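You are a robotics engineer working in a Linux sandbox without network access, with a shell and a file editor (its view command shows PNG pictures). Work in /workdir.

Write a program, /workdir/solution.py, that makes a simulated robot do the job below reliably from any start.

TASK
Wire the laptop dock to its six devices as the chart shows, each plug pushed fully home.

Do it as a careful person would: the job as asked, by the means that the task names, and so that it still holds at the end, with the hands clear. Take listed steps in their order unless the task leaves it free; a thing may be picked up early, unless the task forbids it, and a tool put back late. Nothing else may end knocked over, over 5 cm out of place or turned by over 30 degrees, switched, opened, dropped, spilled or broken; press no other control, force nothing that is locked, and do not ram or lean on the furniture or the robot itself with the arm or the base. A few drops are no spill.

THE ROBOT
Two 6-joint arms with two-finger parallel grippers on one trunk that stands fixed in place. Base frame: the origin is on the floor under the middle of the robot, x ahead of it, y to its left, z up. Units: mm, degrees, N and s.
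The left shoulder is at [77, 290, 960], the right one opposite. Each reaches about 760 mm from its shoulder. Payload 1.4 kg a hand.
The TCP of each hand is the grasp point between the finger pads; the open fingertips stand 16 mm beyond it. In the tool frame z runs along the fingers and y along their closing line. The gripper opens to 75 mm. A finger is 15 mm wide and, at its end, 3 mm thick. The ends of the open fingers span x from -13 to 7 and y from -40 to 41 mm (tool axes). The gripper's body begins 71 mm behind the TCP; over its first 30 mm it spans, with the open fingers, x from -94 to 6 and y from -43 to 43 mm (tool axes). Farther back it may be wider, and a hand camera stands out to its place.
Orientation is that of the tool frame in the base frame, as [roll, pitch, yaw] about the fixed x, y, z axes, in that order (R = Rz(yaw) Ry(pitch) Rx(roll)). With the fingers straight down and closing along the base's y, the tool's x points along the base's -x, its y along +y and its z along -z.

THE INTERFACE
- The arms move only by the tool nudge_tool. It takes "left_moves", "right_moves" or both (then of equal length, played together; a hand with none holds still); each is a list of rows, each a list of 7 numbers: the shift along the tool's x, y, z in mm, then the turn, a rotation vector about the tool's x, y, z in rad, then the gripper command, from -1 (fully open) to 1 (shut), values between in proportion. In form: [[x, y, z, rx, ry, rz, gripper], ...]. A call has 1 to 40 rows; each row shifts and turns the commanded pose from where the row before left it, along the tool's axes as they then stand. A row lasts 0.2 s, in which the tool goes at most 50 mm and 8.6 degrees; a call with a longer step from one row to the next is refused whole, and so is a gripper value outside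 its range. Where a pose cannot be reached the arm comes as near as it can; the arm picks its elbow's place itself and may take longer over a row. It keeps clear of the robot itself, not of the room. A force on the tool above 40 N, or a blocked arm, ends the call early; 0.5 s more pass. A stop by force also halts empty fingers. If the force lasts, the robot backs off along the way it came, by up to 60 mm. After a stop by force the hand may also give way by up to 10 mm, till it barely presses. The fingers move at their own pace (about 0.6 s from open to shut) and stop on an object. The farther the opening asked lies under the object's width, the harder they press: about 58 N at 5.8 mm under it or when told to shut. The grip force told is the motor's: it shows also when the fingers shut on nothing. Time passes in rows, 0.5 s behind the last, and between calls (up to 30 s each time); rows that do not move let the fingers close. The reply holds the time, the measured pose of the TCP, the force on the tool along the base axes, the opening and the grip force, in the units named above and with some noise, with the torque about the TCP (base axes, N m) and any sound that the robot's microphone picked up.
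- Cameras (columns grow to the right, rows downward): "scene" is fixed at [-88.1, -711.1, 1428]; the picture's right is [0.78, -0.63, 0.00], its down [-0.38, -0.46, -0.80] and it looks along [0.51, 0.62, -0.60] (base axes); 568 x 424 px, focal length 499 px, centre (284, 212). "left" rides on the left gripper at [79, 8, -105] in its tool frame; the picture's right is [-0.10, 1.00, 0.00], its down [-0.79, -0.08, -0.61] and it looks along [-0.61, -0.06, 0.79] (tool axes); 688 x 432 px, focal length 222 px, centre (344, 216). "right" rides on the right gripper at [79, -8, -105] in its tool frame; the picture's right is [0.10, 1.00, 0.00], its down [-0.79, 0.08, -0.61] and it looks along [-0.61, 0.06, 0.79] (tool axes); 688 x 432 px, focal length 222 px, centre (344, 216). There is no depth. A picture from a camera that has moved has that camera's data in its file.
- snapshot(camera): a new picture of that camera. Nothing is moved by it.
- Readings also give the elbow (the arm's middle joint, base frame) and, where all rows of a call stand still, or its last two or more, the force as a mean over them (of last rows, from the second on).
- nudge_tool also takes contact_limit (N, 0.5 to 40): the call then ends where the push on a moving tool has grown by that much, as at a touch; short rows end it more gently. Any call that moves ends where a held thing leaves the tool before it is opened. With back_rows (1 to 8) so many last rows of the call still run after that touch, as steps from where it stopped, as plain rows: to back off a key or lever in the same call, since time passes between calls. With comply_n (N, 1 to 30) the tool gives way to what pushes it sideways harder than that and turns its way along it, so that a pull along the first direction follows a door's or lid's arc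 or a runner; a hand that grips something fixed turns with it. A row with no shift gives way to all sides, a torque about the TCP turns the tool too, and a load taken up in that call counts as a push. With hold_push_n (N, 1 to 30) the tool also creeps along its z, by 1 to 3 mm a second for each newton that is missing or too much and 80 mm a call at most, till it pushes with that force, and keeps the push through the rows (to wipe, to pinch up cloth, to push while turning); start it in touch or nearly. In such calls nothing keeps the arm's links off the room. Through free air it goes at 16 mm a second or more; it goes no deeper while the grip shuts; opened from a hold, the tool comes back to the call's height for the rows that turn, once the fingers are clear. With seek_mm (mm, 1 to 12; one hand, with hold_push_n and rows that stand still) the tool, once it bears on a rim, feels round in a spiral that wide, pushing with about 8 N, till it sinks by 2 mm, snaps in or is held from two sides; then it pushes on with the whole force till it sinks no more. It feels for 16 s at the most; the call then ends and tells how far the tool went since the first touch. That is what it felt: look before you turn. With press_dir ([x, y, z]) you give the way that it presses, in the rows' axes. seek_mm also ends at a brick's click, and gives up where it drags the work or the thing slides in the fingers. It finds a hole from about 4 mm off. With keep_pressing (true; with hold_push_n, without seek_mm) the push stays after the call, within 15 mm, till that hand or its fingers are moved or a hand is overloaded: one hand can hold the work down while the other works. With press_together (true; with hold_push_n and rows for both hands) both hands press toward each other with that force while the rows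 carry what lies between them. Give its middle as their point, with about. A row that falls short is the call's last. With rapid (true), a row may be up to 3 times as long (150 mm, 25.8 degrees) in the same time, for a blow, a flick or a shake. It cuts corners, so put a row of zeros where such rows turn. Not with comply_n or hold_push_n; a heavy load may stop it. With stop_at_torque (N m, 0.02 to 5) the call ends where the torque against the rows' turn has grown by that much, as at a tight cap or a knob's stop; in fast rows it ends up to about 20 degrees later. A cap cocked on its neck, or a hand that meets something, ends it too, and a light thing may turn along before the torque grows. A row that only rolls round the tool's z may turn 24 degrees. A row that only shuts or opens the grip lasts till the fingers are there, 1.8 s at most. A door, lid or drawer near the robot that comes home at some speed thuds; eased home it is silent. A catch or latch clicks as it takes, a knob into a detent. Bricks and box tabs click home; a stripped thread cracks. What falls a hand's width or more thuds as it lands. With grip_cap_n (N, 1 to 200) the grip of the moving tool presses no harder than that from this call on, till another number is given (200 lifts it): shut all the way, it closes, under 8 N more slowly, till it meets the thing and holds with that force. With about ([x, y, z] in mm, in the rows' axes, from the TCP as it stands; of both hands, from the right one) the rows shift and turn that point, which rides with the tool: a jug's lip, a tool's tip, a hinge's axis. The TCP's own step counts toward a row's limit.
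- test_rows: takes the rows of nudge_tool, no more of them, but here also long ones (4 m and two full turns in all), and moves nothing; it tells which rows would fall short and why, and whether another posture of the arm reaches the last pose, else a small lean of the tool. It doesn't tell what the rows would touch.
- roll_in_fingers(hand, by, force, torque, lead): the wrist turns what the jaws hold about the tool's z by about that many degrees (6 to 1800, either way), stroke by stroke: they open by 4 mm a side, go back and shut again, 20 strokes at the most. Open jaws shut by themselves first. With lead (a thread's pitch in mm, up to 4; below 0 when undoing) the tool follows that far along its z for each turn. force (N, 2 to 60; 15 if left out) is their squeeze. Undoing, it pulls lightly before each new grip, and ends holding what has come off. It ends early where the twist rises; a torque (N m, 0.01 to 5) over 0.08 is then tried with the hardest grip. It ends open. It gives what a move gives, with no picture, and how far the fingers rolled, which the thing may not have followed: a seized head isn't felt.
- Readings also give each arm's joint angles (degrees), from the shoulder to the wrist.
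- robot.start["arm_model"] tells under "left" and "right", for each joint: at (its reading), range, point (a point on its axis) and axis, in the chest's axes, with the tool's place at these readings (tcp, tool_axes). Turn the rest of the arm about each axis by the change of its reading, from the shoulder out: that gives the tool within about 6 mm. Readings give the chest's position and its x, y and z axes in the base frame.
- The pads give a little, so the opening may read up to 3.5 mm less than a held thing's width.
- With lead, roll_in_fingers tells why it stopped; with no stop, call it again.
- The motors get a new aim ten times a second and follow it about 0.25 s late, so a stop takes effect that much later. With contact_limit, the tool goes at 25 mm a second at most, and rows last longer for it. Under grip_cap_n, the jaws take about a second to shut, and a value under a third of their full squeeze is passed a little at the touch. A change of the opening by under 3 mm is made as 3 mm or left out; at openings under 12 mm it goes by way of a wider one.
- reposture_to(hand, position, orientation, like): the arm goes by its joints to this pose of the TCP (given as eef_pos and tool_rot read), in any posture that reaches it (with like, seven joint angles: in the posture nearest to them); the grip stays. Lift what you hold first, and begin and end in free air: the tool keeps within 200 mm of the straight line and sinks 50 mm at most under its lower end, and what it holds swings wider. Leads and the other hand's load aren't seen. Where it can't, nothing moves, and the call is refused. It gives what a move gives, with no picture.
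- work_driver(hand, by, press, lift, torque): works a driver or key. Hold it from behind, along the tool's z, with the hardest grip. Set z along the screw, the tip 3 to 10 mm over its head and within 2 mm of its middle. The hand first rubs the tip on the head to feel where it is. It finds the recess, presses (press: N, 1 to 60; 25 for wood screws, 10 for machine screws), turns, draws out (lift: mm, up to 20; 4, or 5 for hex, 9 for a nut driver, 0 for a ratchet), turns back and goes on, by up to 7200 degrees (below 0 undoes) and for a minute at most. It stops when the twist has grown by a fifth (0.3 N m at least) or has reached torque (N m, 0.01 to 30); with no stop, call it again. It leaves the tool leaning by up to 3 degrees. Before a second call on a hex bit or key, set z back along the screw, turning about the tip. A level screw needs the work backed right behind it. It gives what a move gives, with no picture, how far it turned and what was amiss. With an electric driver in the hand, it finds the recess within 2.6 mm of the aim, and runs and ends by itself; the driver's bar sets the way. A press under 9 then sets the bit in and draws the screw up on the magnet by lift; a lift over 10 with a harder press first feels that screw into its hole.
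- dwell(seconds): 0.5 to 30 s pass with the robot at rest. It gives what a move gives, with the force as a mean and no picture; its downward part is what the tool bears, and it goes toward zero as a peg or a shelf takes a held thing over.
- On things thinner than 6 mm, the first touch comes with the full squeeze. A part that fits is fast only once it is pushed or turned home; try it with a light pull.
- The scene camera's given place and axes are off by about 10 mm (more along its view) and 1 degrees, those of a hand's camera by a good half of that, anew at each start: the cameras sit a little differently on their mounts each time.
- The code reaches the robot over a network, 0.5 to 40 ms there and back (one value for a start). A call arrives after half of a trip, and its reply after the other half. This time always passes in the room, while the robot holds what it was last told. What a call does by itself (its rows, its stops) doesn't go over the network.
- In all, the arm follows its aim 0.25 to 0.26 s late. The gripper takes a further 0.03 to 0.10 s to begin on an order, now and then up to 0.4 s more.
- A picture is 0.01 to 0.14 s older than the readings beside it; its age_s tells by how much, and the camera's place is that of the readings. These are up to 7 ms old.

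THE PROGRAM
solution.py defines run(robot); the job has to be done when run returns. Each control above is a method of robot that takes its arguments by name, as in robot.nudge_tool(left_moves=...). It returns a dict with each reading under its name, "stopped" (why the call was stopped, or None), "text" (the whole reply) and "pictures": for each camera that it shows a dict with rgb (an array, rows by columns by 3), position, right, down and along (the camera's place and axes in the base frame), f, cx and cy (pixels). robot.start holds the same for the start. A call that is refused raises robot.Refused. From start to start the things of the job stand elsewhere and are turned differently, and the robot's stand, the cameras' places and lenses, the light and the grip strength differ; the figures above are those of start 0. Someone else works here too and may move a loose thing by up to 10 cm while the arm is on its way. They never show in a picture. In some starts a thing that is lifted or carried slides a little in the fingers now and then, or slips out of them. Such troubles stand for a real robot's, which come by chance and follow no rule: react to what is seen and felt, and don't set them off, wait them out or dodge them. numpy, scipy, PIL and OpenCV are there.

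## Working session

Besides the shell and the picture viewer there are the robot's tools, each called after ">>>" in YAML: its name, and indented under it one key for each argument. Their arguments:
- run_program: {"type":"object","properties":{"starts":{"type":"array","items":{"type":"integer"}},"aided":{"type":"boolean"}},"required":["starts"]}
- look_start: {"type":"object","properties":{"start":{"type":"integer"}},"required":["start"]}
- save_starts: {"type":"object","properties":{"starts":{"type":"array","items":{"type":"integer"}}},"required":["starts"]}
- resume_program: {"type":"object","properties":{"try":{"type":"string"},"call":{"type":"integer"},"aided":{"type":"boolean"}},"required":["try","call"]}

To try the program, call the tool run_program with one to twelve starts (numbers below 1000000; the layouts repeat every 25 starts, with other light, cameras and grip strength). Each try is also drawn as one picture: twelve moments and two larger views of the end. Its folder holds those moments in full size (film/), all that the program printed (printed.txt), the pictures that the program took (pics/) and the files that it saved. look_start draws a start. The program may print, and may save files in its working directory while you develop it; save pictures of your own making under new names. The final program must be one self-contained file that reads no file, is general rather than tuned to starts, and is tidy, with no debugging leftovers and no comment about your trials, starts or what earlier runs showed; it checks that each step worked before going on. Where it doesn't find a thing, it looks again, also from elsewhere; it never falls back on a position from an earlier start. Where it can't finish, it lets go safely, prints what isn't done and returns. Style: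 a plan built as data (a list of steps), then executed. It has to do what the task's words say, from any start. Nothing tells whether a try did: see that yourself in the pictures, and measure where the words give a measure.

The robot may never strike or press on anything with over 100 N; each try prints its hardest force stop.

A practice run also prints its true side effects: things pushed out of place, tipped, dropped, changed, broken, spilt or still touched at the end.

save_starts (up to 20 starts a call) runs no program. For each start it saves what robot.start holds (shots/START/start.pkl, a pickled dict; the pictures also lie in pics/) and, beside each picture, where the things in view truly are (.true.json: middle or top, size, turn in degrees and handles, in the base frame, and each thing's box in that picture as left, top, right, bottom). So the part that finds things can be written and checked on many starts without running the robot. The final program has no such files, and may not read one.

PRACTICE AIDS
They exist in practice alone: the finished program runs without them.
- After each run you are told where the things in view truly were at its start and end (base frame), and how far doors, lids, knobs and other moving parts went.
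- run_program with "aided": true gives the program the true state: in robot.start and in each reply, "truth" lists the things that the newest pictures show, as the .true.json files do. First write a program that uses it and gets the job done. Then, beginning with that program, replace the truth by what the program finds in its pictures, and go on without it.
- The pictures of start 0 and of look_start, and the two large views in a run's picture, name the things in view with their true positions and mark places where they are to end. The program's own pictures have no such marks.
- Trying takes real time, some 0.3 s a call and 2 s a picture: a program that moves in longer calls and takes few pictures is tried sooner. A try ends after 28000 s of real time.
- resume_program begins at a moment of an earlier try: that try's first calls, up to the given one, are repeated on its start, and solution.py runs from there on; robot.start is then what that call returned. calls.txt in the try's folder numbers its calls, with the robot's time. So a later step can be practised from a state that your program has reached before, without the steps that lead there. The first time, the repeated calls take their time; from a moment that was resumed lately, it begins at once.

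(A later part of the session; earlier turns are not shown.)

```bash
cd /workdir; cat src/b_wires.py; cat z3.py; cat u8.py
```

```text
# ---------------------------------------------------------------------------------------------- the leads

Step = namedtuple("Step", "colour end")
BENDING, WAVES = 7e4, 0.15  # a cable's stiffness over its drag on the table, and the kink that it keeps, in radians


class Wire(namedtuple("Wire", "colour ends tied course under foreseen")):
    """A lead as it was seen, or as it is foreseen to lie (in one case or many). From its first plug to its last:
    their sockets, whether they are in them, the joints of its course, and which of these lie under another lead."""

    def starting_at(self, end):
        if end == self.ends[0]:
            return self
        return self._replace(ends=self.ends[::-1], tied=self.tied[::-1], course=self.course[..., ::-1], under=self.under[::-1])

    def loose_ends(self):
        return [self.starting_at(end) for end, tied in zip(self.ends, self.tied) if not tied]

    @property
    def head(self):
        """The first plug's place and direction."""
        return self.course[..., 0], np.exp(1j * np.angle(self.course[..., 0] - self.course[..., 3]))

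    @property
    def socket(self):
        return 1j * socket_y(self.colour, self.ends[0])

    def gaps(self, points):
        """How far the points lie from the lead; where it hangs in the air it needs more room."""
        length, width, _ = LEADS[self.colour].body
        along, course = LINK * np.arange(-1, LINKS + 2), self.course
        first, last = (np.interp(along, (length, length + LINK), (width / 2, 2.3))
                       + tied * np.interp(along, (HANGING - 30, HANGING + 30), (10, 0)) for tied in self.tied)
        noses = 2 * course[..., [0, -1]] - course[..., [1, -2]]
        spine = np.concatenate([noses[..., :1], course, noses[..., 1:]], -1)
        return (abs(points[..., None] - spine[..., None, :]) - np.maximum(first, last[::-1])).min(-1)

    def crowds(self, colour, front, ahead, doubt=4):
        """From 0 to 1, how much the lead is in the way of fingers that take such a plug here."""
        length, width, _ = LEADS[colour].body
        axis = front[..., None] + ahead[..., None] * (LEADS[colour].nose, 0, -8, -16, -length, -length - 8)
        room = (self.gaps(axis) - (0, width / 2 - 3, width / 2, width / 2, width / 2, width / 2 - 2)).min(-1)
        return np.clip(0.5 + (5 - room) / (2 * doubt), 0, 1)

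    def hindered_by(self, other):
        """How much another lead is in the way of taking the first plug to its socket: it lies on it or by it, or it
        would be caught in the bight behind it."""
        crossed = (other.gaps(self.course[..., 4:17]) < 4) & (self.under[4:17] | other.foreseen)
        barred = other.gaps(np.linspace(self.course[..., 0], self.socket - 45, 30, axis=-1)).min(-1) < 4
        crowded = other.crowds(self.colour, *self.head, 18 if self.foreseen or other.foreseen else 4)
        return np.maximum(crowded, 0.8 * (crossed.any(-1) & barred))

    def drags(self, other):
        """Whether the last plug would be drawn through under another lead, and might take it along."""
        passed = abs(self.course - self.socket) > CABLE
        return ((other.gaps(self.course) < 4) & (self.under | other.foreseen) & passed).any(-1)

    def hinders(self, others):
        return sum(end.hindered_by(self) for other in others for end in other.loose_ends())

    def led(self, held, tracks):
        """The lead after its joints numbered held were led along each of the tracks (track, moment, joint).
        It is taken for a wavy, springy chain that rubs on the table."""
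        count, fixed = LINKS + 1, slice(LINKS + 1 - 4 * self.tied[1], None)
        drag, moves = np.ones(count), np.zeros((len(tracks), count), complex)
        drag[held] = drag[fixed] = 1e4
        kinks = np.diff(np.eye(LINKS), axis=0)
        springs = np.pad(BENDING * kinks.T * np.r_[[30] * 3, np.ones(count - 8), [30] * 3] @ kinks, (2, 0))
        waves = np.r_[0, np.cumsum(np.clip(kinks @ np.unwrap(np.angle(np.diff(self.course))), -WAVES, WAVES))]
        courses = np.tile(self.course, (len(tracks), 1))
        for places in tracks.transpose(1, 0, 2):
            links = np.diff(courses)
            moves[:, held], moves[:, fixed] = places - courses[:, held], (self.course - courses)[:, fixed]
            slopes = np.dstack([np.broadcast_to((1, 1j), (*courses.shape, 2)), 1j * np.tri(count, LINKS, -1) * links[:, None]])
            weighted = slopes.conj().transpose(0, 2, 1) * drag
            pull = (weighted @ moves[..., None]).real - springs[:, 2:] @ (np.unwrap(np.angle(links)) - waves)[..., None]
            step = np.linalg.solve((weighted @ slopes).real + springs, pull)[..., 0]
            courses = np.cumsum(np.c_[courses[:, 0] + step[:, :2] @ (1, 1j), links * np.exp(1j * step[:, 2:])], axis=1)
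        return self._replace(course=courses, foreseen=True)

    def plugged(self, others, allowed=lambda stop: True):
        """The lead after its first plug was carried home, and the stop (x, y, heading) on the way. On a long way that
        is the one which lays the cable least in the way of other plugs."""
        front, ahead = self.head
        start, y = np.array([front.real, front.imag, np.angle(ahead, deg=True)]), self.socket.imag
        stops = [0.35 * start + 0.65 * np.array([-65, y, 0])]
        if (y - front.imag) * ahead.imag > 100:
            stops += filter(allowed, (np.r_[x, stops[0][1:]] for x in (-110, -135, -160, -185)))
        routes = np.array([[start, stop, (-65, y, 0), (0, y, 0)] for stop in stops])
        counts = (abs(np.diff(routes, axis=1)).max((0, 2)) / 15).astype(int) + 1
        poses = np.hstack([np.linspace(routes[:, i], routes[:, i + 1], n + 1, axis=1)[:, 1:] for i, n in enumerate(counts)])
        tracks = (poses[..., :2] @ (1, 1j))[..., None] - turn(poses[..., 2:]) * abs(self.course[[0, 3]] - front)
        after = self.led([0, 3], tracks)._replace(tied=(True, self.tied[1]))
        costs = after.hinders(others) + 0.03 * np.arange(len(stops))
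        best = np.argmin(costs + sum(end.hindered_by(other) for end in after.loose_ends() for other in others))
        return after._replace(course=after.course[best]), stops[best]


def best_order(steps, wires, delays):
    """The steps in the order in which the leads are least in each other's way, the given order breaking ties.
    delays: how much each step should be put off."""
    @cache
    def foreseen(colour, done):
        if not done:
            return wires[colour]
        return foreseen(colour, done[:-1]).starting_at(done[-1]).plugged([w for c, w in wires.items() if c != colour])[0]

    @cache
    def cost(step, done, colour, its_done):
        wire = foreseen(step.colour, done).starting_at(step.end)
        if colour != step.colour:
            return wire.hindered_by(foreseen(colour, its_done)) + 0.5 * wire.drags(foreseen(colour, its_done))
        front, ahead = wire.head
        doubling_back = 0 if wire.tied[1] else ((front - wire.socket) / ahead).real
        return (max(0, doubling_back - 120) / 120) ** 2

    @cache
    def best_from(state):
        done, options = dict(state), []
        left = [step for step in steps if step.end not in done[step.colour]]
        for step in left:
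            own = done[step.colour]
            later, order = best_from(tuple({**done, step.colour: own + (step.end,)}.items()))
            now = sum(cost(step, own, *other) for other in state) + len(left) * (delays[step] + 0.002 * steps.index(step))
            options.append((now + later, [step] + order))
        return min(options, default=(0, []))

    return best_from(tuple((colour, ()) for colour in wires))[1]


import glob,os,json,sys,numpy as np
BOARD={200:(546,-80),218:(446,-130),223:(546,-180),220:(496,-180),222:(446,-80)}
st=int(sys.argv[1]);D=f'runs/049_start{st}/'
calls=[l.split() for l in open(D+'calls.txt') if l[0].isdigit()]
F=[f for f in sorted(glob.glob(D+'pics/*.json'),key=lambda f:int(os.path.basename(f).split('_')[0])) if not os.path.basename(f).startswith('000')]
i=0;t0=0;line=''
for c in calls:
    n,t,k=int(c[0]),float(c[1]),c[-1]
    if k=='snapshot':
        j=json.load(open(F[i]));p=np.array(j['position'])-(BOARD[st][0]+9,BOARD[st][1],741.5);i+=1
        if int(sys.argv[2])<=n<=int(sys.argv[3]): print(line,'| %d %s(%d,%d,%d)'%(n,os.path.basename(F[i-1])[:5],*p))
        line=''
    else: line+=' %s%.1f'%(k[0],t-t0)
    t0=t
from dev import *
import sys,os
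# raw pictures of a run: RUN "start:n,n start:n" k  (pics are numbered otherwise than calls: matched by time)
run=int(sys.argv[1]);k=float(sys.argv[3]) if len(sys.argv)>3 else .58;ims=[]
for part in sys.argv[2].split():
    st,ns=part.split(':');D=f'runs/{run:03d}_start{st}/'
    calls=[l.split() for l in open(D+'calls.txt') if l[0].isdigit()];snaps=[int(c[0]) for c in calls if c[-1]=='snapshot']
    F=[f for f in sorted(glob.glob(D+'pics/*.png'),key=lambda f:int(os.path.basename(f).split('_')[0])) if not os.path.basename(f).startswith('000')]
    for n in map(int,ns.split(',')):
        i=next(i for i,s in enumerate(snaps) if s>=n);I=cv2.imread(F[i])[::-1,::-1]
        if k>.9: I=I[60:340,150:550]
        ims.append(label(cv2.resize(I,None,fx=k,fy=k,interpolation=cv2.INTER_AREA),'%s:%d %s'%(st,snaps[i],os.path.basename(F[i])[-9:-4])))
cv2.imwrite('v/a.png',tile(ims,3))
```

```bash
cd /workdir; sed -n 345,362p src/d_job.py; cat src/c_arm.py
```

```text
            sweeps = np.linspace(0, pulls, 9, axis=1)[:, 1:]
            after = wire.led([joint - 1, joint + 1], sweeps[..., None] + course[[joint - 1, joint + 1]])
            room = min(other.gaps(course[joint - 2:joint + 3]).min() for other in others)
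            shows = self.table.at(self.table.leads[wire.colour], course[joint - 1:joint + 2]).mean()
            ploughed = np.min([other.gaps(course[joint] + sweeps).min(1) for other in others], axis=0)
            stray = np.maximum(abs(after.course[:, :8].real + 120) - 78, 0).max(1) + np.maximum(-222 - after.course.real, 0).max(1)
            taut = abs(course[joint] + pulls - course[-4]) - LINK * (LINKS - joint - 9) if wire.tied[1] else 0
            costs = (sum(after.hindered_by(other) for other in others) + 0.3 * after.hinders(others) + stray / 25
                     + np.clip((12 - room) / 6, 0, 3) + 3 * (shows < 0.5) + 0.3 * np.clip(1 - ploughed / 10, 0, 1)
                     + 0.5 * sum(abs(course[joint] - spot) < 25 for spot in self.missed_spots)
                     + np.maximum(taut, 0) / 5 + 0.012 * joint + 0.001 * abs(pulls))
            options += zip(costs, [joint] * len(costs), pulls)
        return sorted(options, key=lambda option: option[0])

    def drag_out(self, wire, dearest):
        """Grips the cable where it lies free and draws the plug to a free place, if that can be done at this cost."""
        for _, joint, pull in takewhile(lambda option: option[0] < dearest, self.drags(wire)):
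            at, along = wire.course[joint], wire.course[joint - 1] - wire.course[joint + 1]
# ---------------------------------------------------------------------------------------------- the arms

JOINTS = [0, 1, 3, 4, 5, 6]
FRICTION = np.array([0.25, 0.8, 0.6, 0.4, 0.45, 0.3])  # how far each joint trails its aim
SHAKE = FRICTION * (1, 1, -1, 1, 1, 1)
STIFFNESS = np.array([80, 80, 80, 10, 10, 10.0])  # N m a radian
MOST_BIAS = np.array([0.8, 0.8, 0.8, 2.5, 2.5, 2.5])  # how far a cable's pull may bend each joint
FULL_OPENING, SAFE_HEIGHT = 75.0, 110.0
TRUNK = (885, 910), (165, 110)  # heights in the base frame, and how far ahead the hand has to keep there
HAND_CORNERS = hand_points(0)[ConvexHull(hand_points(0)).vertices]
SHOULDER, UPPER_ARM, FOREARM, ELBOW_KINK, WRIST_LINK = (20.0, 40.9), 264.0, 252.2, 13.8, 73.9
WRIST = np.array([-44.0, 0, -166.4, 1])  # in the tool's frame
# The spread of an arm's errors: joint zeros, place of the base, seat of the camera, sag of three joints.
ERROR_SPREAD = spread(1, 1, 1.5, 3.5, 2.5, 2.5, 15, 15, 15, 1, 1, 1, 0.4, 0.4, 0.4, 0.6, 0.4, 0.4)
BOARD_GUESS, BOARD_SPREAD = (540, -40, 740), (60, 80, 5)  # x, y and heading of a board within the arms' reach


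class Stuck(Exception):
    """A step didn't work."""


class Arm:
    """An arm and its camera. It learns how far it lies off its readings from each picture that shows the board."""

    def __init__(self, robot, side):
        self.robot, self.side, self.sign = robot, side, 1 if side == "left" else -1
        model = robot.start["arm_model"][side]
        chest = pose(np.array(robot.start["chest axes"]).T, robot.start["chest position"])
        self.rest, self.limits = np.array(model["at"])[JOINTS], np.array(model["range"])[JOINTS]
        self.limits = self.limits + (3.0, -3.0)
        self.limits[2, 0] = ELBOW_KINK + 3
        self.pivots = carry(chest, model["point"])[JOINTS]
        self.axes = np.array(model["axis"])[JOINTS] @ chest[:3, :3].T
        self.axes /= norm(self.axes, axis=1)[:, None]
        self.rest_tool = chest @ pose(Rotation.from_matrix(np.array(model["tool_axes"]).T).as_matrix(), model["tcp"])
        self.to_board, self.errors, self.doubt = inv(pose(at=BOARD_GUESS)), np.zeros(18), ERROR_SPREAD.copy()
        self.local, self.local_q = np.zeros(6), self.rest
        self.snapped, self.latched = False, 0
        self.read(robot.start)
        self.aim, self.bias, self.grip, self.grip_cap = self.q.copy(), np.zeros(6), -1.0, 200
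        picture = robot.start["pictures"][side]
        axes = Rotation.from_matrix(np.array([picture[k] for k in ("right", "down", "along")]).T).as_matrix()
        self.mount = inv(self.forward(self.q)[0]) @ pose(axes, picture["position"])

    # -- kinematics

    def forward(self, q):
        """The tool in the robot's base frame and its Jacobian, per degree."""
        T, pivots, axes = pose(), np.empty((6, 3)), np.empty((6, 3))
        for i, angle in enumerate(np.radians(q - self.rest)):
            pivots[i], axes[i] = carry(T, self.pivots[i]), T[:3, :3] @ self.axes[i]
            turn = cv2.Rodrigues(self.axes[i] * angle)[0]
            T = T @ pose(turn, self.pivots[i] - turn @ self.pivots[i])
        T = T @ self.rest_tool
        return T, np.vstack([np.radians(np.cross(axes, T[:3, 3] - pivots).T), axes.T])

    def model(self, q, errors):
        """The tool in the board's frame for these readings, and its Jacobian in that frame."""
        T, J = self.forward(q)
        lever = (J[2] - np.radians(120) * np.cross(J[3:].T, T[:3, 2])[:, 2]) / np.radians(400)
        T, J = self.forward(q + errors[:6] + lever * np.r_[0, errors[15:], 0, 0])
        turn = self.to_board[:3, :3]
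        return self.to_board @ shifted(T, errors[6:9]) @ twist(errors[9:15]), np.vstack([turn @ J[:3], turn @ J[3:]])

    def placing(self, q):
        """As the model, but near the posture of the last picture with what that picture showed besides."""
        T, J = self.model(q, self.errors)
        return T @ twist(self.local * np.clip(2 - abs(q - self.local_q).max() / 10, 0, 1)), J

    def solve(self, goal, q):
        """The readings that bring the tool to the goal, or as near as the joints allow, its place before its turn."""
        weights = np.diag([3.0, 3, 3, 1, 1, 1])
        for _ in range(25):
            T, J = self.placing(q)
            miss = np.r_[goal[:3, 3] - T[:3, 3], untwist(goal @ inv(T))[3:]]
            step = lsq_linear(np.vstack([weights @ J, 0.05 * np.eye(6)]), np.r_[weights @ miss, np.zeros(6)],
                              self.limits.T - q, method="bvls").x
            q = q + step / max(1, abs(step).max() / 15)
            if abs(step).max() < 0.01:
                break
        return q

    def as_read(self, goals):
        """Roughly how the arm would read these poses of its tool."""
        from_shoulder = shifted(inv(self.to_board), -self.pivots[0] - self.errors[6:9])
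        return placed(self.pivots[0], self.sign * self.errors[0]) @ from_shoulder @ goals

    def posture(self, goals):
        """The rough readings for one goal or many, with the elbow up; beyond its reach the arm is straight."""
        T = self.as_read(goals)
        wrist = (T @ WRIST)[..., :3] - self.pivots[0]
        bearing = np.arctan2(wrist[..., 1], wrist[..., 0])
        cos, sin = np.cos(bearing)[..., None], np.sin(bearing)[..., None]
        outward, across = cos * T[..., 0, :3] + sin * T[..., 1, :3], cos * T[..., 1, :3] - sin * T[..., 0, :3]
        pitch = np.arctan2(outward[..., 2], T[..., 2, 2]) % (2 * np.pi)
        out = norm(wrist[..., :2], axis=-1) - SHOULDER[0] - WRIST_LINK * np.sin(pitch)
        up = wrist[..., 2] - SHOULDER[1] - WRIST_LINK * np.cos(pitch)
        elbow = np.arccos(np.clip((out ** 2 + up ** 2 - UPPER_ARM ** 2 - FOREARM ** 2) / (2 * UPPER_ARM * FOREARM), -1, 1))
        shoulder = np.arctan2(out, up) - np.arctan2(FOREARM * np.sin(elbow), UPPER_ARM + FOREARM * np.cos(elbow))
        angles = [-self.sign * bearing, shoulder, elbow, pitch - shoulder - elbow, self.sign * np.arcsin(across[..., 2]),
                  self.sign * np.arctan2(-across[..., 0], across[..., 1])]
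        return np.degrees(np.stack(angles, -1)) + (0, 0, ELBOW_KINK, -ELBOW_KINK, 90, 0) - np.r_[0, self.errors[1:6]]

    def reaches(self, goals, elbow=38):
        """Whether the tool gets to each goal with the elbow bent this much, and clear of the trunk and the other arm."""
        q, T = self.posture(goals), self.as_read(goals)
        x, z = (T[..., axis, :3] @ HAND_CORNERS.T + T[..., axis, 3:] for axis in (0, 2))
        return (((q > self.limits[:, 0] + 6) & (q < self.limits[:, 1] - 6)).all(-1) & (q[..., 2] > elbow)
                & (x > np.interp(z, *TRUNK)).all(-1) & (self.sign * (T @ WRIST)[..., 1] > -200))

    def clearance(self, tool, opening, seated):
        """The room round the hand and round the wrist's motor, which stands out ahead of the arm."""
        wrist = (tool @ WRIST)[:3]
        ahead = np.cross(tool[:3, 2], np.cross((0, 0, 1), wrist - carry(self.to_board, self.pivots[0])))
        motor = wrist + np.outer((0, 40, 75), ahead / norm(ahead))
        return min(room_round(carry(tool, hand_points(opening)), seated), room_round(motor, seated) - 44)

    @property
    def tool(self):
        return self.placing(self.q)[0]

    def read(self, reply):
        rough = np.array(reply[self.side + "_joint angles"])[JOINTS]
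        turn = Rotation.from_euler("xyz", reply[self.side + "_tool_rot"], degrees=True).as_matrix()
        T, J = self.forward(rough)
        miss = np.r_[reply[self.side + "_eef_pos"] - T[:3, 3], untwist(pose(turn) @ inv(T))[3:]]
        weighted = J.T / np.array([0.1, 0.1, 0.1, 0.05, 0.05, 0.05]) ** 2
        self.q = rough + np.linalg.solve(weighted @ J + np.eye(6) / 0.06 ** 2, weighted @ miss)
        self.opening = reply[self.side + "_gripper_width"]
        self.force = self.to_board[:3, :3] @ reply[self.side + "_ft_force"]  # dev
        self.reply = reply
        self.listen(reply)

    def listen(self, reply):
        """A plug snaps as it latches and pops as it comes off again."""
        sounds = " ".join(line for line in reply["text"].splitlines() if line.startswith("heard"))
        self.snapped |= "snap" in sounds
        self.latched += sounds.count("snap") - sounds.count("pop")

    # -- motion

    def set_opening(self, opening):
        self.grip = float(np.clip(1 - 2 * opening / FULL_OPENING, -1, 1))

    def take_stock(self):
        """Makes the pose that the arm has its aim. Rows only add to the aim, so it has to be known exactly."""
        read = {key: [float(v) for v in self.reply["%s_%s" % (self.side, key)]] for key in ("eef_pos", "tool_rot", "joint angles")}
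        self.aim = self.q.copy()
        with suppress(self.robot.Refused):
            self.read(self.robot.reposture_to(hand=self.side, position=read["eef_pos"], orientation=read["tool_rot"],
                                              like=read["joint angles"]))

    def rows(self, before, aim, rapid):
        """The rows from one joint aim to the next, each with the aim that it ends at."""
        step = untwist(inv(self.forward(before)[0]) @ self.forward(aim)[0])
        if max(norm(step[:3]) / 49, norm(step[3:]) / 8.4) < (3 if rapid else 1):
            return [([*map(float, step[:3]), *map(float, np.radians(step[3:])), self.grip], aim)]
        return self.rows(before, (before + aim) / 2, rapid) + self.rows((before + aim) / 2, aim, rapid)

    def play(self, aims, rapid=False):
        """Runs through joint aims, one a row. Returns why it stopped early, or None."""
        steps = [step for pair in zip([self.aim] + aims, aims) for step in self.rows(*pair, rapid)]
        for first in range(0, len(steps), 40):
            rows, aims = zip(*steps[first:first + 40])
            try:
                self.read(self.robot.nudge_tool(**{self.side + "_moves": list(rows)}, rapid=rapid, grip_cap_n=self.grip_cap))
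            except self.robot.Refused as refusal:
                return str(refusal)
            short = "out of reach" in self.reply["text"] and "the %s arm doesn't get there" % self.side
            self.aim, stopped = aims[-1], self.reply["stopped"] or short
            if stopped:
                self.read(self.robot.dwell(seconds=0.8))
                self.take_stock()
                return stopped
        return None

    def route(self, goals, speed):
        """Joint readings along straight lines through the goals."""
        route, here = [self.q], self.tool
        for goal in goals:
            headings = np.array([heading_of(T @ hand((0, 0, 0))) for T in (here, goal)])
            start, end = (placed((0, 0, 0), -h) @ pose(T[:3, :3]) for h, T in zip(headings, (here, goal)))
            shift, swing, nod = goal[:3, 3] - here[:3, 3], headings[1] - headings[0], untwist(inv(start) @ end)
            count = int(max(norm(shift) / speed, np.hypot(swing, norm(nod)) / 7)) + 1
            for part in np.arange(1, count + 1) / count:
                between = placed(here[:3, 3] + part * shift, headings[0] + part * swing) @ start @ twist(part * nod)
                route.append(self.solve(between, route[-1]))
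            here = goal
        return route[1:]

    def move(self, *goals, speed=30, shake=False, settle=False):
        """Moves through the goals and returns how far each joint then trails. A slight shake, on the way or dying
        away at the end, frees the joints of friction."""
        route = self.route(goals, speed)
        ahead = FRICTION * np.clip(np.diff([self.q] + route, axis=0) / 0.3, -1, 1)
        offsets = [0.3 * a + SHAKE * (-1) ** i for i, a in enumerate(ahead)] if shake else list(0.7 * ahead)
        if settle:
            offsets[-1:] = [SHAKE * size * (-1) ** i for i, size in enumerate(np.linspace(1.9, 0.7, 7))]
        if shake or settle:
            offsets.append(0)
        route += route[-1:] * (len(offsets) - len(route))
        stopped = self.play([q + self.bias + offset for q, offset in zip(route, offsets)])
        if stopped:
            raise Stuck(stopped)
        return route[-1] - self.q

    def hover(self, goal, speed=15, within=2.5):
        """Comes to rest this near the goal, in free air."""
        for _ in range(3):
            miss = self.move(goal, speed=speed, settle=True)
            self.bias = np.clip(self.bias + miss - 0.6 * np.clip(miss, -0.3, 0.3), -MOST_BIAS, MOST_BIAS)
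            log("hover", self.tool[:3, 3] - goal[:3, 3], self.bias)
            if norm(self.tool[:3, 3] - goal[:3, 3]) < within:
                break

    def rise(self):
        """Lifts the hand off the table; where something is above it, it draws away from the board first."""
        self.bias = np.zeros(6)
        for back in (0, 30, 60):
            if self.tool[2, 3] < 60:
                with suppress(Stuck):
                    self.move(*(shifted(self.tool, (-back, 0, up)) for up in (0, 75 - self.tool[2, 3])), speed=20)

    def travel(self, goal, opening=None):
        """Goes to the goal at a safe height."""
        self.rise()
        self.take_stock()
        if opening is not None:
            self.set_opening(opening)
        over = [shifted(T, (min(0, -90 - T[0, 3]) if T[2, 3] < 90 else 0, 0, max(0, SAFE_HEIGHT - T[2, 3])))
                for T in (self.tool, goal)]
        self.move(*over, goal, speed=42)

    def press(self, q, way, at, forces, shake=False):
        """Aims so far beyond these readings that the tool pushes this way at a point with the forces, one a row."""
        T, J = self.placing(q)
        bend = np.degrees((np.degrees(J[:3]).T @ way + J[3:].T @ np.cross(at - T[:3, 3], way)) / 1000 / STIFFNESS)
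        aims = [q + self.bias + force * bend + shake * (-1) ** i * SHAKE for i, force in enumerate(forces)]
        self.play(aims, rapid=max(forces) > 15)

    def open_to(self, opening, force=200):
        self.set_opening(opening)
        self.grip_cap = force
        self.play([self.aim])

    # -- sight

    def snapshot(self):
        reply = self.robot.snapshot(camera=self.side)
        self.listen(reply)
        view = View(reply["pictures"][self.side], self.mount, self.opening)
        view.camera = self.tool @ self.mount
        return view

    def calibrate(self, view):
        """Finds how the camera sits on the hand from the outline of the open fingers."""
        to_camera, edges = inv(self.mount), finger_edges(view.opening)
        cov = spread(6, 4, 6, 0.4, 0.4, 0.4)
        start, _ = view.search_outline(to_camera, edges, cov, tries=600, rounds=12)
        fit = view.fit(to_camera, edges, cov, start, (4, 3, 2, 1.5))
        if fit.share < 0.6:
            return False
        self.mount = inv(to_camera @ twist(fit.twist))
        return True

    def locate(self, view, least=0.62):
        """Finds the camera's pose from the board in its picture, and learns the arm's errors from that."""
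        camera = self.model(self.q, self.errors)[0] @ self.mount
        slopes = np.array([untwist(inv(self.model(self.q, self.errors + 0.01 * unit)[0] @ self.mount) @ camera)
                           for unit in np.eye(18)]).T / 0.01
        to_camera, start, best = inv(camera), untwist(inv(view.camera) @ camera), (-1,)
        lost = np.trace(slopes[:3] @ self.doubt @ slopes[:3].T) > 30 ** 2
        for attempt, slack in enumerate([0] * 7 if lost else (0, 0, 0.1, 0.1)):  # what was learnt may be wrong
            doubt = self.doubt + slack * ERROR_SPREAD
            cov = slopes @ doubt @ slopes.T + spread(0.8, 0.8, 0.8, 0.25, 0.25, 0.25)
            if attempt:
                start, _ = view.search_board(to_camera, 2 * cov + spread(2, 2, 2, 0.6, 0.6, 0.6), 3 if lost else 1.5,
                                             tries=600 if lost else 200, rounds=22 if lost else 10, seed=attempt)
            fit = view.fit_board(to_camera, cov, start, (6, 4, 3, 2, 1.5)[attempt == 0:])
            merit = fit.count * fit.share * (1 - 1.5 * slack) - 0.5 * fit.twist @ inv(cov) @ fit.twist
            best = max(best, (max(merit, 0), fit, doubt, cov), key=lambda option: option[0])
            if fit.share > 0.8 or not (lost or fit.count):
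                break
        merit, fit, doubt, cov = best
        view.fit_of_board = fit  # dev
        if fit.share < least or merit < 18:
            return False
        view.camera, view.located = camera @ inv(twist(fit.twist)), True
        gain = doubt @ slopes.T @ inv(cov)
        self.errors = self.errors + gain @ fit.twist
        self.doubt = doubt - gain @ (cov - fit.cov) @ gain.T + 2e-4 * ERROR_SPREAD
        self.local = untwist(inv(self.model(self.q, self.errors)[0]) @ view.camera @ inv(self.mount))
        self.local_q = self.q
        return True

    def look(self):
        view = self.snapshot()
        self.locate(view)
        return view

    def forget(self):
        self.errors, self.doubt, self.local = np.zeros(18), ERROR_SPREAD.copy(), np.zeros(6)

    def find_board(self, view):
        """Finds the board anywhere before the robot and makes it the arm's frame."""
        self.forget()
        self.doubt[[6, 7, 0], [6, 7, 0]] += np.square(BOARD_SPREAD)
        if not self.locate(view, least=0.8):
            return False
        seen, read = view.camera @ inv(self.mount), self.forward(self.q)[0]
        self.to_board = placed((0, 0, -BOARD_GUESS[2]), wrap(heading_of(seen) - heading_of(read)))
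        self.to_board[:2, 3] = (seen[:3, 3] - carry(self.to_board, read[:3, 3]))[:2]
        self.forget()
        self.doubt[[6, 7, 0], [6, 7, 0]] *= 3
        return self.locate(view, least=0.8)
```

```bash
cd /workdir; sed -n 1,75p src/a_geometry.py; cat xdev.py; cat xtest2.py; cat build.py
```

```text
"""Wires the laptop dock to its six devices.

Lengths are in mm and angles in degrees. Poses are 4 x 4 matrices in the board's frame: the origin lies on the
table under the middle of the dock's front, x points into the devices, y to the left and z up. A plug's frame has
its origin where the nose leaves the body, x along the nose and z up.
"""
from collections import Counter, namedtuple
from contextlib import suppress
from functools import cache
from itertools import takewhile

import cv2
import numpy as np
from numpy.linalg import inv, norm
from scipy.optimize import lsq_linear
from scipy.spatial import ConvexHull
from scipy.spatial.transform import Rotation

# ---------------------------------------------------------------------------------------------- the things

Device = namedtuple("Device", "y width depth height colour")
DEVICES = {
    "power supply": Device(355.0, 68.0, 104.0, 54.0, (45, 45, 45)),
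    "router": Device(272.0, 80.0, 83.0, 49.0, (225, 222, 208)),
    "backup drive": Device(184.8, 77.5, 110.0, 49.3, (52, 74, 140)),
    "dock": Device(0.0, 276.0, 114.5, 50.0, (82, 85, 88)),
    "card reader": Device(-185.0, 70.0, 70.0, 49.0, (175, 175, 172)),
    "screen": Device(-269.7, 83.0, 93.0, 49.0, (52, 54, 57)),
    "speaker": Device(-354.0, 70.0, 75.0, 56.0, (160, 45, 45)),
}
PLANK = np.array([(0, -402, 0), (130, 402, 16.4)])
SOLIDS = np.array([[(0, d.y - d.width / 2, 0), (d.depth, d.y + d.width / 2, d.height)] for d in DEVICES.values()]
                  + [PLANK, [(54, -103, 46), (98, 103, 59)], [(48, -352, 78), (70, -188, 190)]], float)
SOCKET_Z, BEZEL_X, BEZEL_SIZE = 29.5, -0.3, (26.7, 18.7)
WOOD, TABLE, BEZEL = np.array([(75, 55, 30), (130, 130, 115), (108, 106, 98)], float)

# The wiring chart, with each lead's plug body (length, width, height), its corner radius, nose length, socket hole,
# and its tint: the logarithm of its colour over the table's.
Lead = namedtuple("Lead", "dock_y device body radius nose hole round tint")
LEADS = {
    "black": Lead(112.5, "power supply", (27.0, 10.5, 11.0), 3.75, 9.0, (6.4, 6.4), True, (-0.9, -0.9, -0.8)),
    "yellow": Lead(67.5, "router", (23.5, 13.3, 12.4), 2.5, 13.0, (13.1, 9.3), False, (0.4, 0.2, -0.9)),
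    "blue": Lead(22.5, "backup drive", (24.2, 15.4, 8.8), 2.5, 9.7, (13.5, 5.9), False, (-0.75, -0.35, 0.4)),
    "white": Lead(-22.5, "card reader", (22.7, 12.3, 7.7), 2.5, 7.0, (10.0, 3.9), False, (0.55, 0.55, 0.6)),
    "red": Lead(-67.5, "screen", (26.7, 20.5, 10.6), 2.0, 9.3, (15.2, 5.8), False, (0.2, -0.85, -0.8)),
    "green": Lead(-112.5, "speaker", (23.0, 10.1, 9.6), 3.0, 12.5, (4.3, 4.3), True, (-0.77, 0.03, -0.5)),
}
CABLE, HANGING = 345, 110  # a cable's length, and how much of it hangs in the air behind a socket
LINK, LINKS = 8.0, 50  # a lead with its plugs as a chain
TABLE_DEPTH, TABLE_HALF_WIDTH = 228, 590
DARK = (-0.33, -0.33, -0.33)
FINGERTIP = np.array([5.0, 0, 16])  # between the fingers' corners on the camera's side, in the tool's frame


def socket_y(colour, end):
    return LEADS[colour].dock_y if end == "dock" else DEVICES[end].y


def socket_pose(colour, end):
    """The pose of a plug that is fully home."""
    return pose(at=(BEZEL_X, socket_y(colour, end), SOCKET_Z))


# ---------------------------------------------------------------------------------------------- geometry

def pose(turn=None, at=(0, 0, 0)):
    T = np.eye(4)
    T[:3, 3] = at
    if turn is not None:
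        T[:3, :3] = turn
    return T


def placed(at, heading=0.0, pitch=0.0, roll=0.0):
    return pose(Rotation.from_euler("xyz", (roll, pitch, heading), degrees=True).as_matrix(), at)
import pickle, glob, copy, traceback, time
np.set_printoptions(precision=1, suppress=True, linewidth=200)
class Spy:
    def __init__(s, robot, n=0):
        s.r, s.n, s.start, s.Refused, s.t = robot, n, robot.start, robot.Refused, 0
    def __getattr__(s, k):
        f = getattr(s.r, k)
        def g(**kw):
            rep = f(**kw); s.n += 1; s.t = rep.get('time', s.t)
            if rep.get('truth'): s.truth = rep['truth']
            t = rep.get('text', '')
            rest = [l for l in t.split('\n') if l and not l.startswith(('left_', 'right_', 'chest', 'time', 'stops so far', 'left joints', 'right joints'))]
            if k == 'nudge_tool' and rest or rep.get('stopped') or 'heard' in t: note('   !', rest)
            return rep
        return g
VIEWS, OUT, SPY = open('log.pkl', 'wb'), open('log.txt', 'w') if __name__ != 'core' else None, [None]
def show(T):
    return '(%.1f %.1f %.1f | r%.1f p%.1f y%.1f)' % (*T[:3, 3], *Rotation.from_matrix(T[:3, :3]).as_euler('xyz', degrees=True))
def note(*a):
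    print('[%d %.0fs]' % (SPY[0].n, SPY[0].t), *a, file=OUT, flush=True)
def keep(tag, side, view, **kw):
    pickle.dump(dict(tag=tag, side=side, n=SPY[0].n, jpg=cv2.imencode('.jpg', np.clip(view.image, 0, 255).astype(np.uint8), [cv2.IMWRITE_JPEG_QUALITY, 96, cv2.IMWRITE_JPEG_SAMPLING_FACTOR, cv2.IMWRITE_JPEG_SAMPLING_FACTOR_444])[1], f=view.f, centre=view.centre, mount=view.mount, opening=view.opening, camera=view.camera, located=view.located, **kw), VIEWS)
def truth(arm, colour, P):
    T = SPY[0].__dict__.get('truth')
    T = [t for t in (T.get('things') if isinstance(T, dict) else T) or [] if t['name'] == colour + ' plug']
    if not T: return ''
    B = SPY[0].__dict__.setdefault('B', arm.to_board)
    t = min(T, key=lambda t: norm(carry(B, t['centre']) - P[:3, 3]))
    return 'TRUE %s y%s t%s' % (carry(B, t['centre']), t.get('yaw', 0) + 90, t.get('tilt'))
def log(tag, *a):
    if a and isinstance(a[0], Arm):
        arm, view, colour, P, fit = a; b = view.fit_of_board
        keep(tag, arm.side, view, P=P, colour=colour, tool=arm.tool)
        note(tag, colour, show(P), fit and 'share %.2f/%.0f d %s' % (fit.share, fit.count, fit.twist), 'board %.2f/%.0f %s' % (b.share, b.count, b.twist), 'open %.1f' % arm.opening, truth(arm, colour, P))
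    else:
        note(tag, *[show(x) if getattr(x, 'shape', 0) == (4, 4) else '%s %s' % (x.arm.side, show(x.grip @ hand((0, 0, 0)))) if isinstance(x, Way) else '%.2f' % x if isinstance(x, float) else ' '.join(s[0][:3] + '>' + ('d' if s[1] == 'dock' else 'V') for s in x) if isinstance(x, list) else x for x in a])
_init = TableMap.__init__
def init_(s, views, *a):
    _init(s, views, *a)
    for v in views: keep('survey', '', v, hidden=np.packbits(v.hidden))
    note('survey', ['%.2f' % v.fit_of_board.share for v in views])
TableMap.__init__ = init_
_connect = Job.do
def connect_(job, *a):
    d = dict(job.__dict__); d.pop('robot'); d['table'] = d['load'] = None; d['wires'] = {}; d['loose'] = {}; d['tries'] = Counter({tuple(k): v for k, v in d['tries'].items()})
    for k in ('home', 'ajar', 'snagged', 'on_edge'): d[k] = {tuple(x) for x in d[k]}
    d['troubles'] = {}; d['arms'] = [{k: v for k, v in x.__dict__.items() if k not in ('robot', 'reply')} for x in job.arms]
    pickle.dump(d, open('state_%d.pkl' % SPY[0].n, 'wb')); note('=== STEP', *a[0])
    return _connect(job, *a)
Job.do = connect_
def restore(folder, n):
    d = pickle.load(open('/workdir/runs/%s/state_%d.pkl' % (folder, n), 'rb')); SPY[0].n = n
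    job = Job.__new__(Job); job.snagged = set(); job.on_edge = set(); job.ajar, job.load, job.troubles, job.surveys = set(), None, {}, 0; job.tries, job.missed_spots, job.roll = Counter(), [], 55; job.__dict__.update(d); job.wires = {}
    for k in ('home', 'ajar', 'snagged', 'on_edge'): setattr(job, k, {Step(*x) for x in getattr(job, k)})
    job.robot = SPY[0]; job.arms = []
    for x in d['arms']:
        a = Arm.__new__(Arm); a.sounds = []; a.grip_cap = 200; x.pop('heard', 0); a.__dict__.update(x); a.local = untwist(a.local) if a.local.ndim == 2 else a.local; a.robot = SPY[0]; job.arms.append(a)
    return job
_run = run
def run(robot):
    SPY[0] = Spy(robot)
    try: (globals().get('experiment') or _run)(SPY[0])
    except Exception: note(traceback.format_exc()); raise
    finally:
        VIEWS.close(); note('end')
import pickle
class Shim:
    def __init__(s, robot):
        s.r, s.Refused = robot, robot.Refused
        s.start = pickle.load(open('/workdir/shots/113/start.pkl', 'rb'))
    def __getattr__(s, k):
        f = getattr(s.r, k)
        def g(**kw):
            rep = f(**kw)
            for l in rep['text'].splitlines():
                if l.startswith('heard'): print(k, l)
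            return rep
        return g
def run(robot):
    import glob, json
    robot = Shim(robot); job = Job(robot)
    rep = robot.dwell(seconds=0.5)
    for arm in job.arms: arm.read(rep)
    job.home = {Step(c, e) for c in LEADS for e in ends_of(c)}
    for arm in job.arms:
        print('cal', arm.calibrate(View(robot.start['pictures'][arm.side], arm.mount, 75)))
        arm.take_stock(); arm.set_opening(7)
        arm.move(arm.to_board @ hand((380, 140 * arm.sign, 890), 0, 30), speed=42)
        f = sorted(glob.glob('/workdir/runs/041_start113/pics/*%s.png' % arm.side))[1]
        v = View(dict(json.load(open(f[:-4] + '.json')), rgb=cv2.imread(f)[..., ::-1]), arm.mount, arm.opening); v.camera = arm.tool @ arm.mount
        print('found', arm.find_board(v))
        arm.doubt += 0.05 * ERROR_SPREAD
        for h in (-45, 45, 0):
            arm.move(hand((-100, 240 * arm.sign, 85), h, 25), speed=42); print('located', job.look(arm).located)
        job.park(arm)
    job.arms[0].latched = 11
    g = job.gap; first = [12]
    def gap(*a):
        v = g(*a); print('gap', a[1:], round(v, 1), 'latched', job.latched, 'home', len(job.home))
        first[0] -= 1
        return min(v, 1.0) if first[0] >= 0 else v
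    job.gap = gap
    job.execute(job.plan())
    for arm in job.arms: job.park(arm)
    print('missing', job.missing(), job.latched, job.troubles)
import sys,glob,re
src=''.join(open(f).read() for f in sorted(glob.glob('/workdir/src/*.py')))
src=re.sub(r'\n{4,}','\n\n\n',src)
open('/workdir/core.py','w').write(src.rstrip()+'\n')
if len(sys.argv)==1:
    src=src.replace('def log(*a):\n    pass\n\n\n','')
    src=''.join(l for l in src.splitlines(True) if not l.lstrip().startswith('log(') and not l.rstrip().endswith('# dev'))
open('/workdir/solution.py','w').write(src.rstrip()+'\n'+''.join('\n\n'+open(f).read() for f in sys.argv[1:]))
```

```bash
cd /workdir; python3 z3.py 218 425 462; echo; python3 z3.py 200 680 760
```

```text
 r0.8 n2.3 | 425 472_l(-234,397,240)
 r2.7 n1.7 r0.7 n4.0 | 430 478_r(-55,-68,169)
 n3.1 | 432 480_r(-31,-68,128)
 n2.7 n3.1 n1.1 n1.0 r0.8 n3.7 | 439 487_r(-230,-140,241)
 r0.8 n2.3 | 442 490_r(-233,-399,242)
 r0.7 n1.7 r0.8 n2.7 | 447 496_l(-239,137,243)
 r0.7 n2.3 | 450 499_l(-234,396,239)
 r2.8 n1.7 r0.8 n3.9 | 455 504_r(-54,-66,170)
 n3.1 | 457 506_r(-31,-66,129)

 n1.4 n0.9 n3.2 n2.9 | 683 740_r(-160,-360,91)
 n3.2 n2.4 n2.3 n2.0 d1.3 r0.7 n0.7 n0.9 n1.4 | 693 751_r(-151,-359,145)
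 n1.2 | 695 753_r(-158,-346,147)
 n0.9 | 697 755_r(-158,-371,152)
 n1.6 r0.8 n1.5 | 701 759_r(-146,-359,136)
 n1.2 | 703 761_r(-155,-343,134)
 n0.9 | 705 763_r(-153,-371,141)
 n3.0 | 707 765_r(-152,-361,107)
 n1.9 n0.9 n1.1 n1.2 r0.7 n2.3 | 714 772_r(-226,-142,248)
 r0.8 n2.3 | 717 775_r(-228,-394,251)
 r1.2 n2.0 r0.7 n2.9 | 722 780_l(-236,136,242)
 r0.8 n2.4 | 725 783_l(-235,392,235)
 r2.6 n1.9 r0.7 n2.4 | 730 788_r(-169,-230,188)
 n2.7 n1.9 n0.9 n2.4 n0.9 n1.3 r0.7 n2.4 | 739 798_r(-227,-139,246)
 r0.7 n2.3 | 742 801_r(-228,-394,250)
 r1.2 n2.0 r0.7 n3.0 | 747 806_l(-236,133,242)
 r0.7 n2.3 | 750 809_l(-234,392,236)
 r1.9 n1.9 r0.7 n2.8 | 755 814_r(-140,-229,119)
 n2.6 | 757 816_r(-158,-253,84)
 n2.1 | 759 818_r(-155,-253,65)
```

```bash
cd /workdir; python3 u8.py 49 "218:430,432,439,455,457,464" 1; cp v/a.png v/b.png; python3 u8.py 49 "200:683,693,701,707,714,730,739,755,759" 1; sed -n 75,272p src/a_geometry.py
```

```text
    return pose(Rotation.from_euler("xyz", (roll, pitch, heading), degrees=True).as_matrix(), at)


def heading_of(T):
    return np.degrees(np.arctan2(T[1, 0], T[0, 0]))


def wrap(angle):
    return (angle + 180) % 360 - 180


def twist(v):
    """The pose for a shift v[:3] and a rotation vector v[3:]."""
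    return pose(cv2.Rodrigues(np.radians(np.asarray(v[3:], float)))[0], v[:3])


def untwist(T):
    return np.r_[T[:3, 3], Rotation.from_matrix(T[:3, :3]).as_rotvec(degrees=True)]


def carry(T, points):
    return np.asarray(points, float) @ T[:3, :3].T + T[:3, 3]


def carry_many(T, twists, points):
    """The points as T @ twist(v) places them, for each v of the twists."""
    turns = Rotation.from_rotvec(twists[:, 3:], degrees=True).as_matrix()
    return carry(T, points @ turns.transpose(0, 2, 1) + twists[:, None, :3])


def shifted(T, by):
    return pose(at=by) @ T


def hand(at, heading=0.0, tilt=0.0, lean=0.0):
    """The tool with its fingers down, their near corner at this point, and its camera looking along the heading."""
    return placed(at, heading, -tilt) @ placed((0, 0, 0), roll=lean) @ pose(np.diag([-1.0, 1, -1])) @ pose(at=-FINGERTIP)


def spread(*sigmas):
    return np.diag(np.square(np.array(sigmas, float)))


def section(width, height, radius=0.0):
    """The 16 corners (y, z) of a rounded rectangle."""
    a = (np.arange(4)[:, None] + (0, 0.34, 0.66, 1)).ravel() * np.pi / 2
    corners = np.repeat([(1, 1), (-1, 1), (-1, -1), (1, -1)], 4, axis=0) * (width / 2 - radius, height / 2 - radius)
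    return corners + radius * np.c_[np.cos(a), np.sin(a)]


def prism(x0, x1, corners):
    return np.vstack([np.c_[np.full(len(corners), x), corners] for x in (x0, x1)])


def grid(*axes):
    return np.stack(np.meshgrid(*axes, indexing="ij"), -1).reshape(-1, len(axes)).astype(float)


def mesh(xs, ys):
    """A grid of places on the table. Such places are complex numbers x + iy."""
    return grid(xs, ys) @ (1, 1j)


def turn(heading):
    return np.exp(1j * np.radians(heading))


def flat_place(T):
    """A pose seen from above: its place and its direction."""
    return T[0, 3] + 1j * T[1, 3], turn(heading_of(T))


def resampled(line, count):
    along = np.r_[0, np.cumsum(abs(np.diff(line)))]
    return np.interp(np.linspace(0, along[-1], count), along, line)


# ---------------------------------------------------------------------------------------------- edge models

class Edges(namedtuple("Edges", "points tangents tones weights")):
    """Points on edges. Seen along its tangent, an edge has more of its tone on the left than on the right."""

    @staticmethod
    def line(a, b, tone, step, weight=1.0):
        a, b = np.array(a, float), np.array(b, float)
        n = max(1, round(norm(b - a) / step))
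        points = a + (b - a) * ((np.arange(n) + 0.5) / n)[:, None]
        return Edges(points, np.tile((b - a) / norm(b - a), (n, 1)), np.tile(tone, (n, 1)), np.full(n, weight))

    @staticmethod
    def join(parts):
        return Edges(*map(np.concatenate, zip(*parts)))

    def only(self, keep):
        return Edges(*(column[keep] for column in self))

    def carried(self, T):
        return self._replace(points=carry(T, self.points), tangents=self.tangents @ T[:3, :3].T)


def contrast(inner, outer):
    step = np.subtract(inner, outer)
    return step / norm(step)


def board_edges():
    """The edges of the plank, the devices and the sockets, and the normal of the face that each belongs to."""
    fronts = [Edges.line((0, PLANK[1, 1], 0), (0, PLANK[0, 1], 0), contrast(WOOD, TABLE), 6, 0.5)]
    tops = []
    for d in DEVICES.values():
        left, right, low, top = d.y + d.width / 2, d.y - d.width / 2, PLANK[1, 2], d.height
        lit, shaded = np.array(d.colour, float), np.array(d.colour) * 0.56
        rim = contrast(lit, (100, 95, 80))
        fronts += [Edges.line((0, left - 2, low), (0, right + 2, low), contrast(shaded, WOOD), 6),
                   Edges.line((0, right + 2, top), (0, left - 2, top), contrast(shaded, lit), 6, 0.3)]
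        tops += [Edges.line((d.depth - 3, left, top), (3, left, top), rim, 6, 0.4),
                 Edges.line((3, right, top), (d.depth - 3, right, top), rim, 6, 0.4),
                 Edges.line((d.depth, right + 2, top), (d.depth, left - 2, top), rim, 6, 0.3)]
    for colour, lead in LEADS.items():
        for end in ("dock", lead.device):
            centre, face = socket_pose(colour, end)[:3, 3], np.array(DEVICES[end].colour) * 0.56
            frames = [(lead.hole, lead.round, contrast((35, 35, 33), BEZEL), 2.5)]
            if norm(BEZEL - face) > 50:
                frames.append((BEZEL_SIZE, False, contrast(BEZEL, face), 3))
            for size, is_round, tone, step in frames:
                if is_round:
                    a = np.arange(20) * np.pi / 10
                    ring = np.c_[0 * a, np.cos(a), np.sin(a)] * size[0] / 2 + centre
                    sides = zip(ring[1::2], ring[::2])
                else:
                    ring = np.array([(0, 1, 1), (0, 1, -1), (0, -1, -1), (0, -1, 1)]) * (0, *size) / 2 + centre
                    sides = [(a + (b - a) / norm(b - a), b - (b - a) / norm(b - a))
                             for a, b in zip(ring, np.roll(ring, -1, 0))]
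                fronts += [Edges.line(a, b, tone, step) for a, b in sides]
    fronts, tops = Edges.join(fronts), Edges.join(tops)
    return Edges.join([fronts, tops]), np.repeat([(-1, 0, 0), (0, 0, 1)], [len(fronts[0]), len(tops[0])], axis=0)


def board_patches():
    """Points scattered over the board's faces and the table before it, with their colours."""
    rng = np.random.default_rng(0)
    faces = [(PLANK[0], (0, *PLANK[1, 1:]), 400, WOOD), ((-22, -420, 0), (-3, 420, 0), 300, TABLE)]
    for d in DEVICES.values():
        left, right = d.y + d.width / 2, d.y - d.width / 2
        faces += [((0, right, PLANK[1, 2]), (0, left, d.height), 1.2 * d.width, np.array(d.colour) * 0.56),
                  ((0, right, d.height), (50, left, d.height), 0.6 * d.width, d.colour)]
    points = np.vstack([rng.uniform(low, high, (int(n), 3)) for low, high, n, _ in faces])
    colours = np.vstack([np.tile(colour, (int(n), 1)) for _, _, n, colour in faces]).astype(float)
    sockets = [socket_y(colour, end) for colour, lead in LEADS.items() for end in ("dock", lead.device)]
    colours[(points[:, 0] == 0) & (abs(points[:, 1:2] - sockets).min(1) < BEZEL_SIZE[0] / 2)
            & (abs(points[:, 2] - SOCKET_Z) < BEZEL_SIZE[1] / 2)] = BEZEL
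    return points, colours


def finger_edges(opening):
    """The outline that the fingers show to their own camera, in the tool's frame."""
    corners = np.array([(5.2, 20.8, -42.9), (5.2, 7.46, -11.05), (5.1, 2.65, 16.36), (4.6, 0, 16.0),
                        (-8.0, -0.04, 15.26), (-37.5, 1.24, -19.0)]) + (0, opening / 2, 0)
    lines = []
    for chain in (corners, corners[::-1] * (1, -1, 1)):
        for a, b in zip(chain, chain[1:]):
            lines.append(Edges.line(a + 0.1 * (b - a), b + 0.1 * (a - b), DARK, 2))
    return Edges.join(lines)


def behind_solids(points, eye):
    rays = (eye - points) / norm(eye - points, axis=1)[:, None] + 1e-9
    a = (SOLIDS[:, 0] + 0.7 - points[:, None]) / rays[:, None]
    b = (SOLIDS[:, 1] - 0.7 - points[:, None]) / rays[:, None]
    enter, leave = np.minimum(a, b).max(2), np.maximum(a, b).min(2)
    return ((leave > enter) & (leave > 1)).any(1)


def hand_points(opening):
    """Points on the outside of the fingers, the gripper's body and the camera, in the tool's frame."""
    z = np.arange(16, -57, -4.0)
    thick = opening / 2 + np.interp(-z, (-16, 11, 43, 56), (2.6, 7.5, 21, 27))
    far = -8 - 0.87 * (16 - z)
    fingers = np.vstack([np.c_[np.full(len(z), 5.0), thick, z], np.c_[(5 + far) / 2, (thick + opening / 2 + 3) / 2, z],
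                         np.c_[far, np.full(len(z), opening / 2 + 3), z]])
    body = grid(np.linspace(-94, 20, 9), (-48, -24, 0, 24, 48), (-66, -100, -135))
    camera = carry(placed((79, 0, -105), pitch=-37.5), grid((-20, 0, 20), (-28, -10, 10, 28), (-28, -12, 4)))
    return np.vstack([fingers, fingers * (1, -1, 1), body, camera])


def room_round(points, seated):
    """How near the points come to the board, to the plugs seated in it or to the wall beside the table."""
    boxes = [socket_pose(colour, end)[:3, 3] + np.array([(-1.7, -0.5, -0.5), (0, 0.5, 0.5)]) * LEADS[colour].body
             for colour, end in seated]
    boxes, points = np.array([*SOLIDS, *boxes]), points[:, None]
    gaps = norm(np.maximum(np.maximum(boxes[:, 0] - points, points - boxes[:, 1]), 0), axis=2)
    return min(gaps.min(), TABLE_HALF_WIDTH + 15 - points[..., 1].max())


BOARD_EDGES, BOARD_FACES = board_edges()
PATCH_POINTS, PATCH_COLOURS = board_patches()
```

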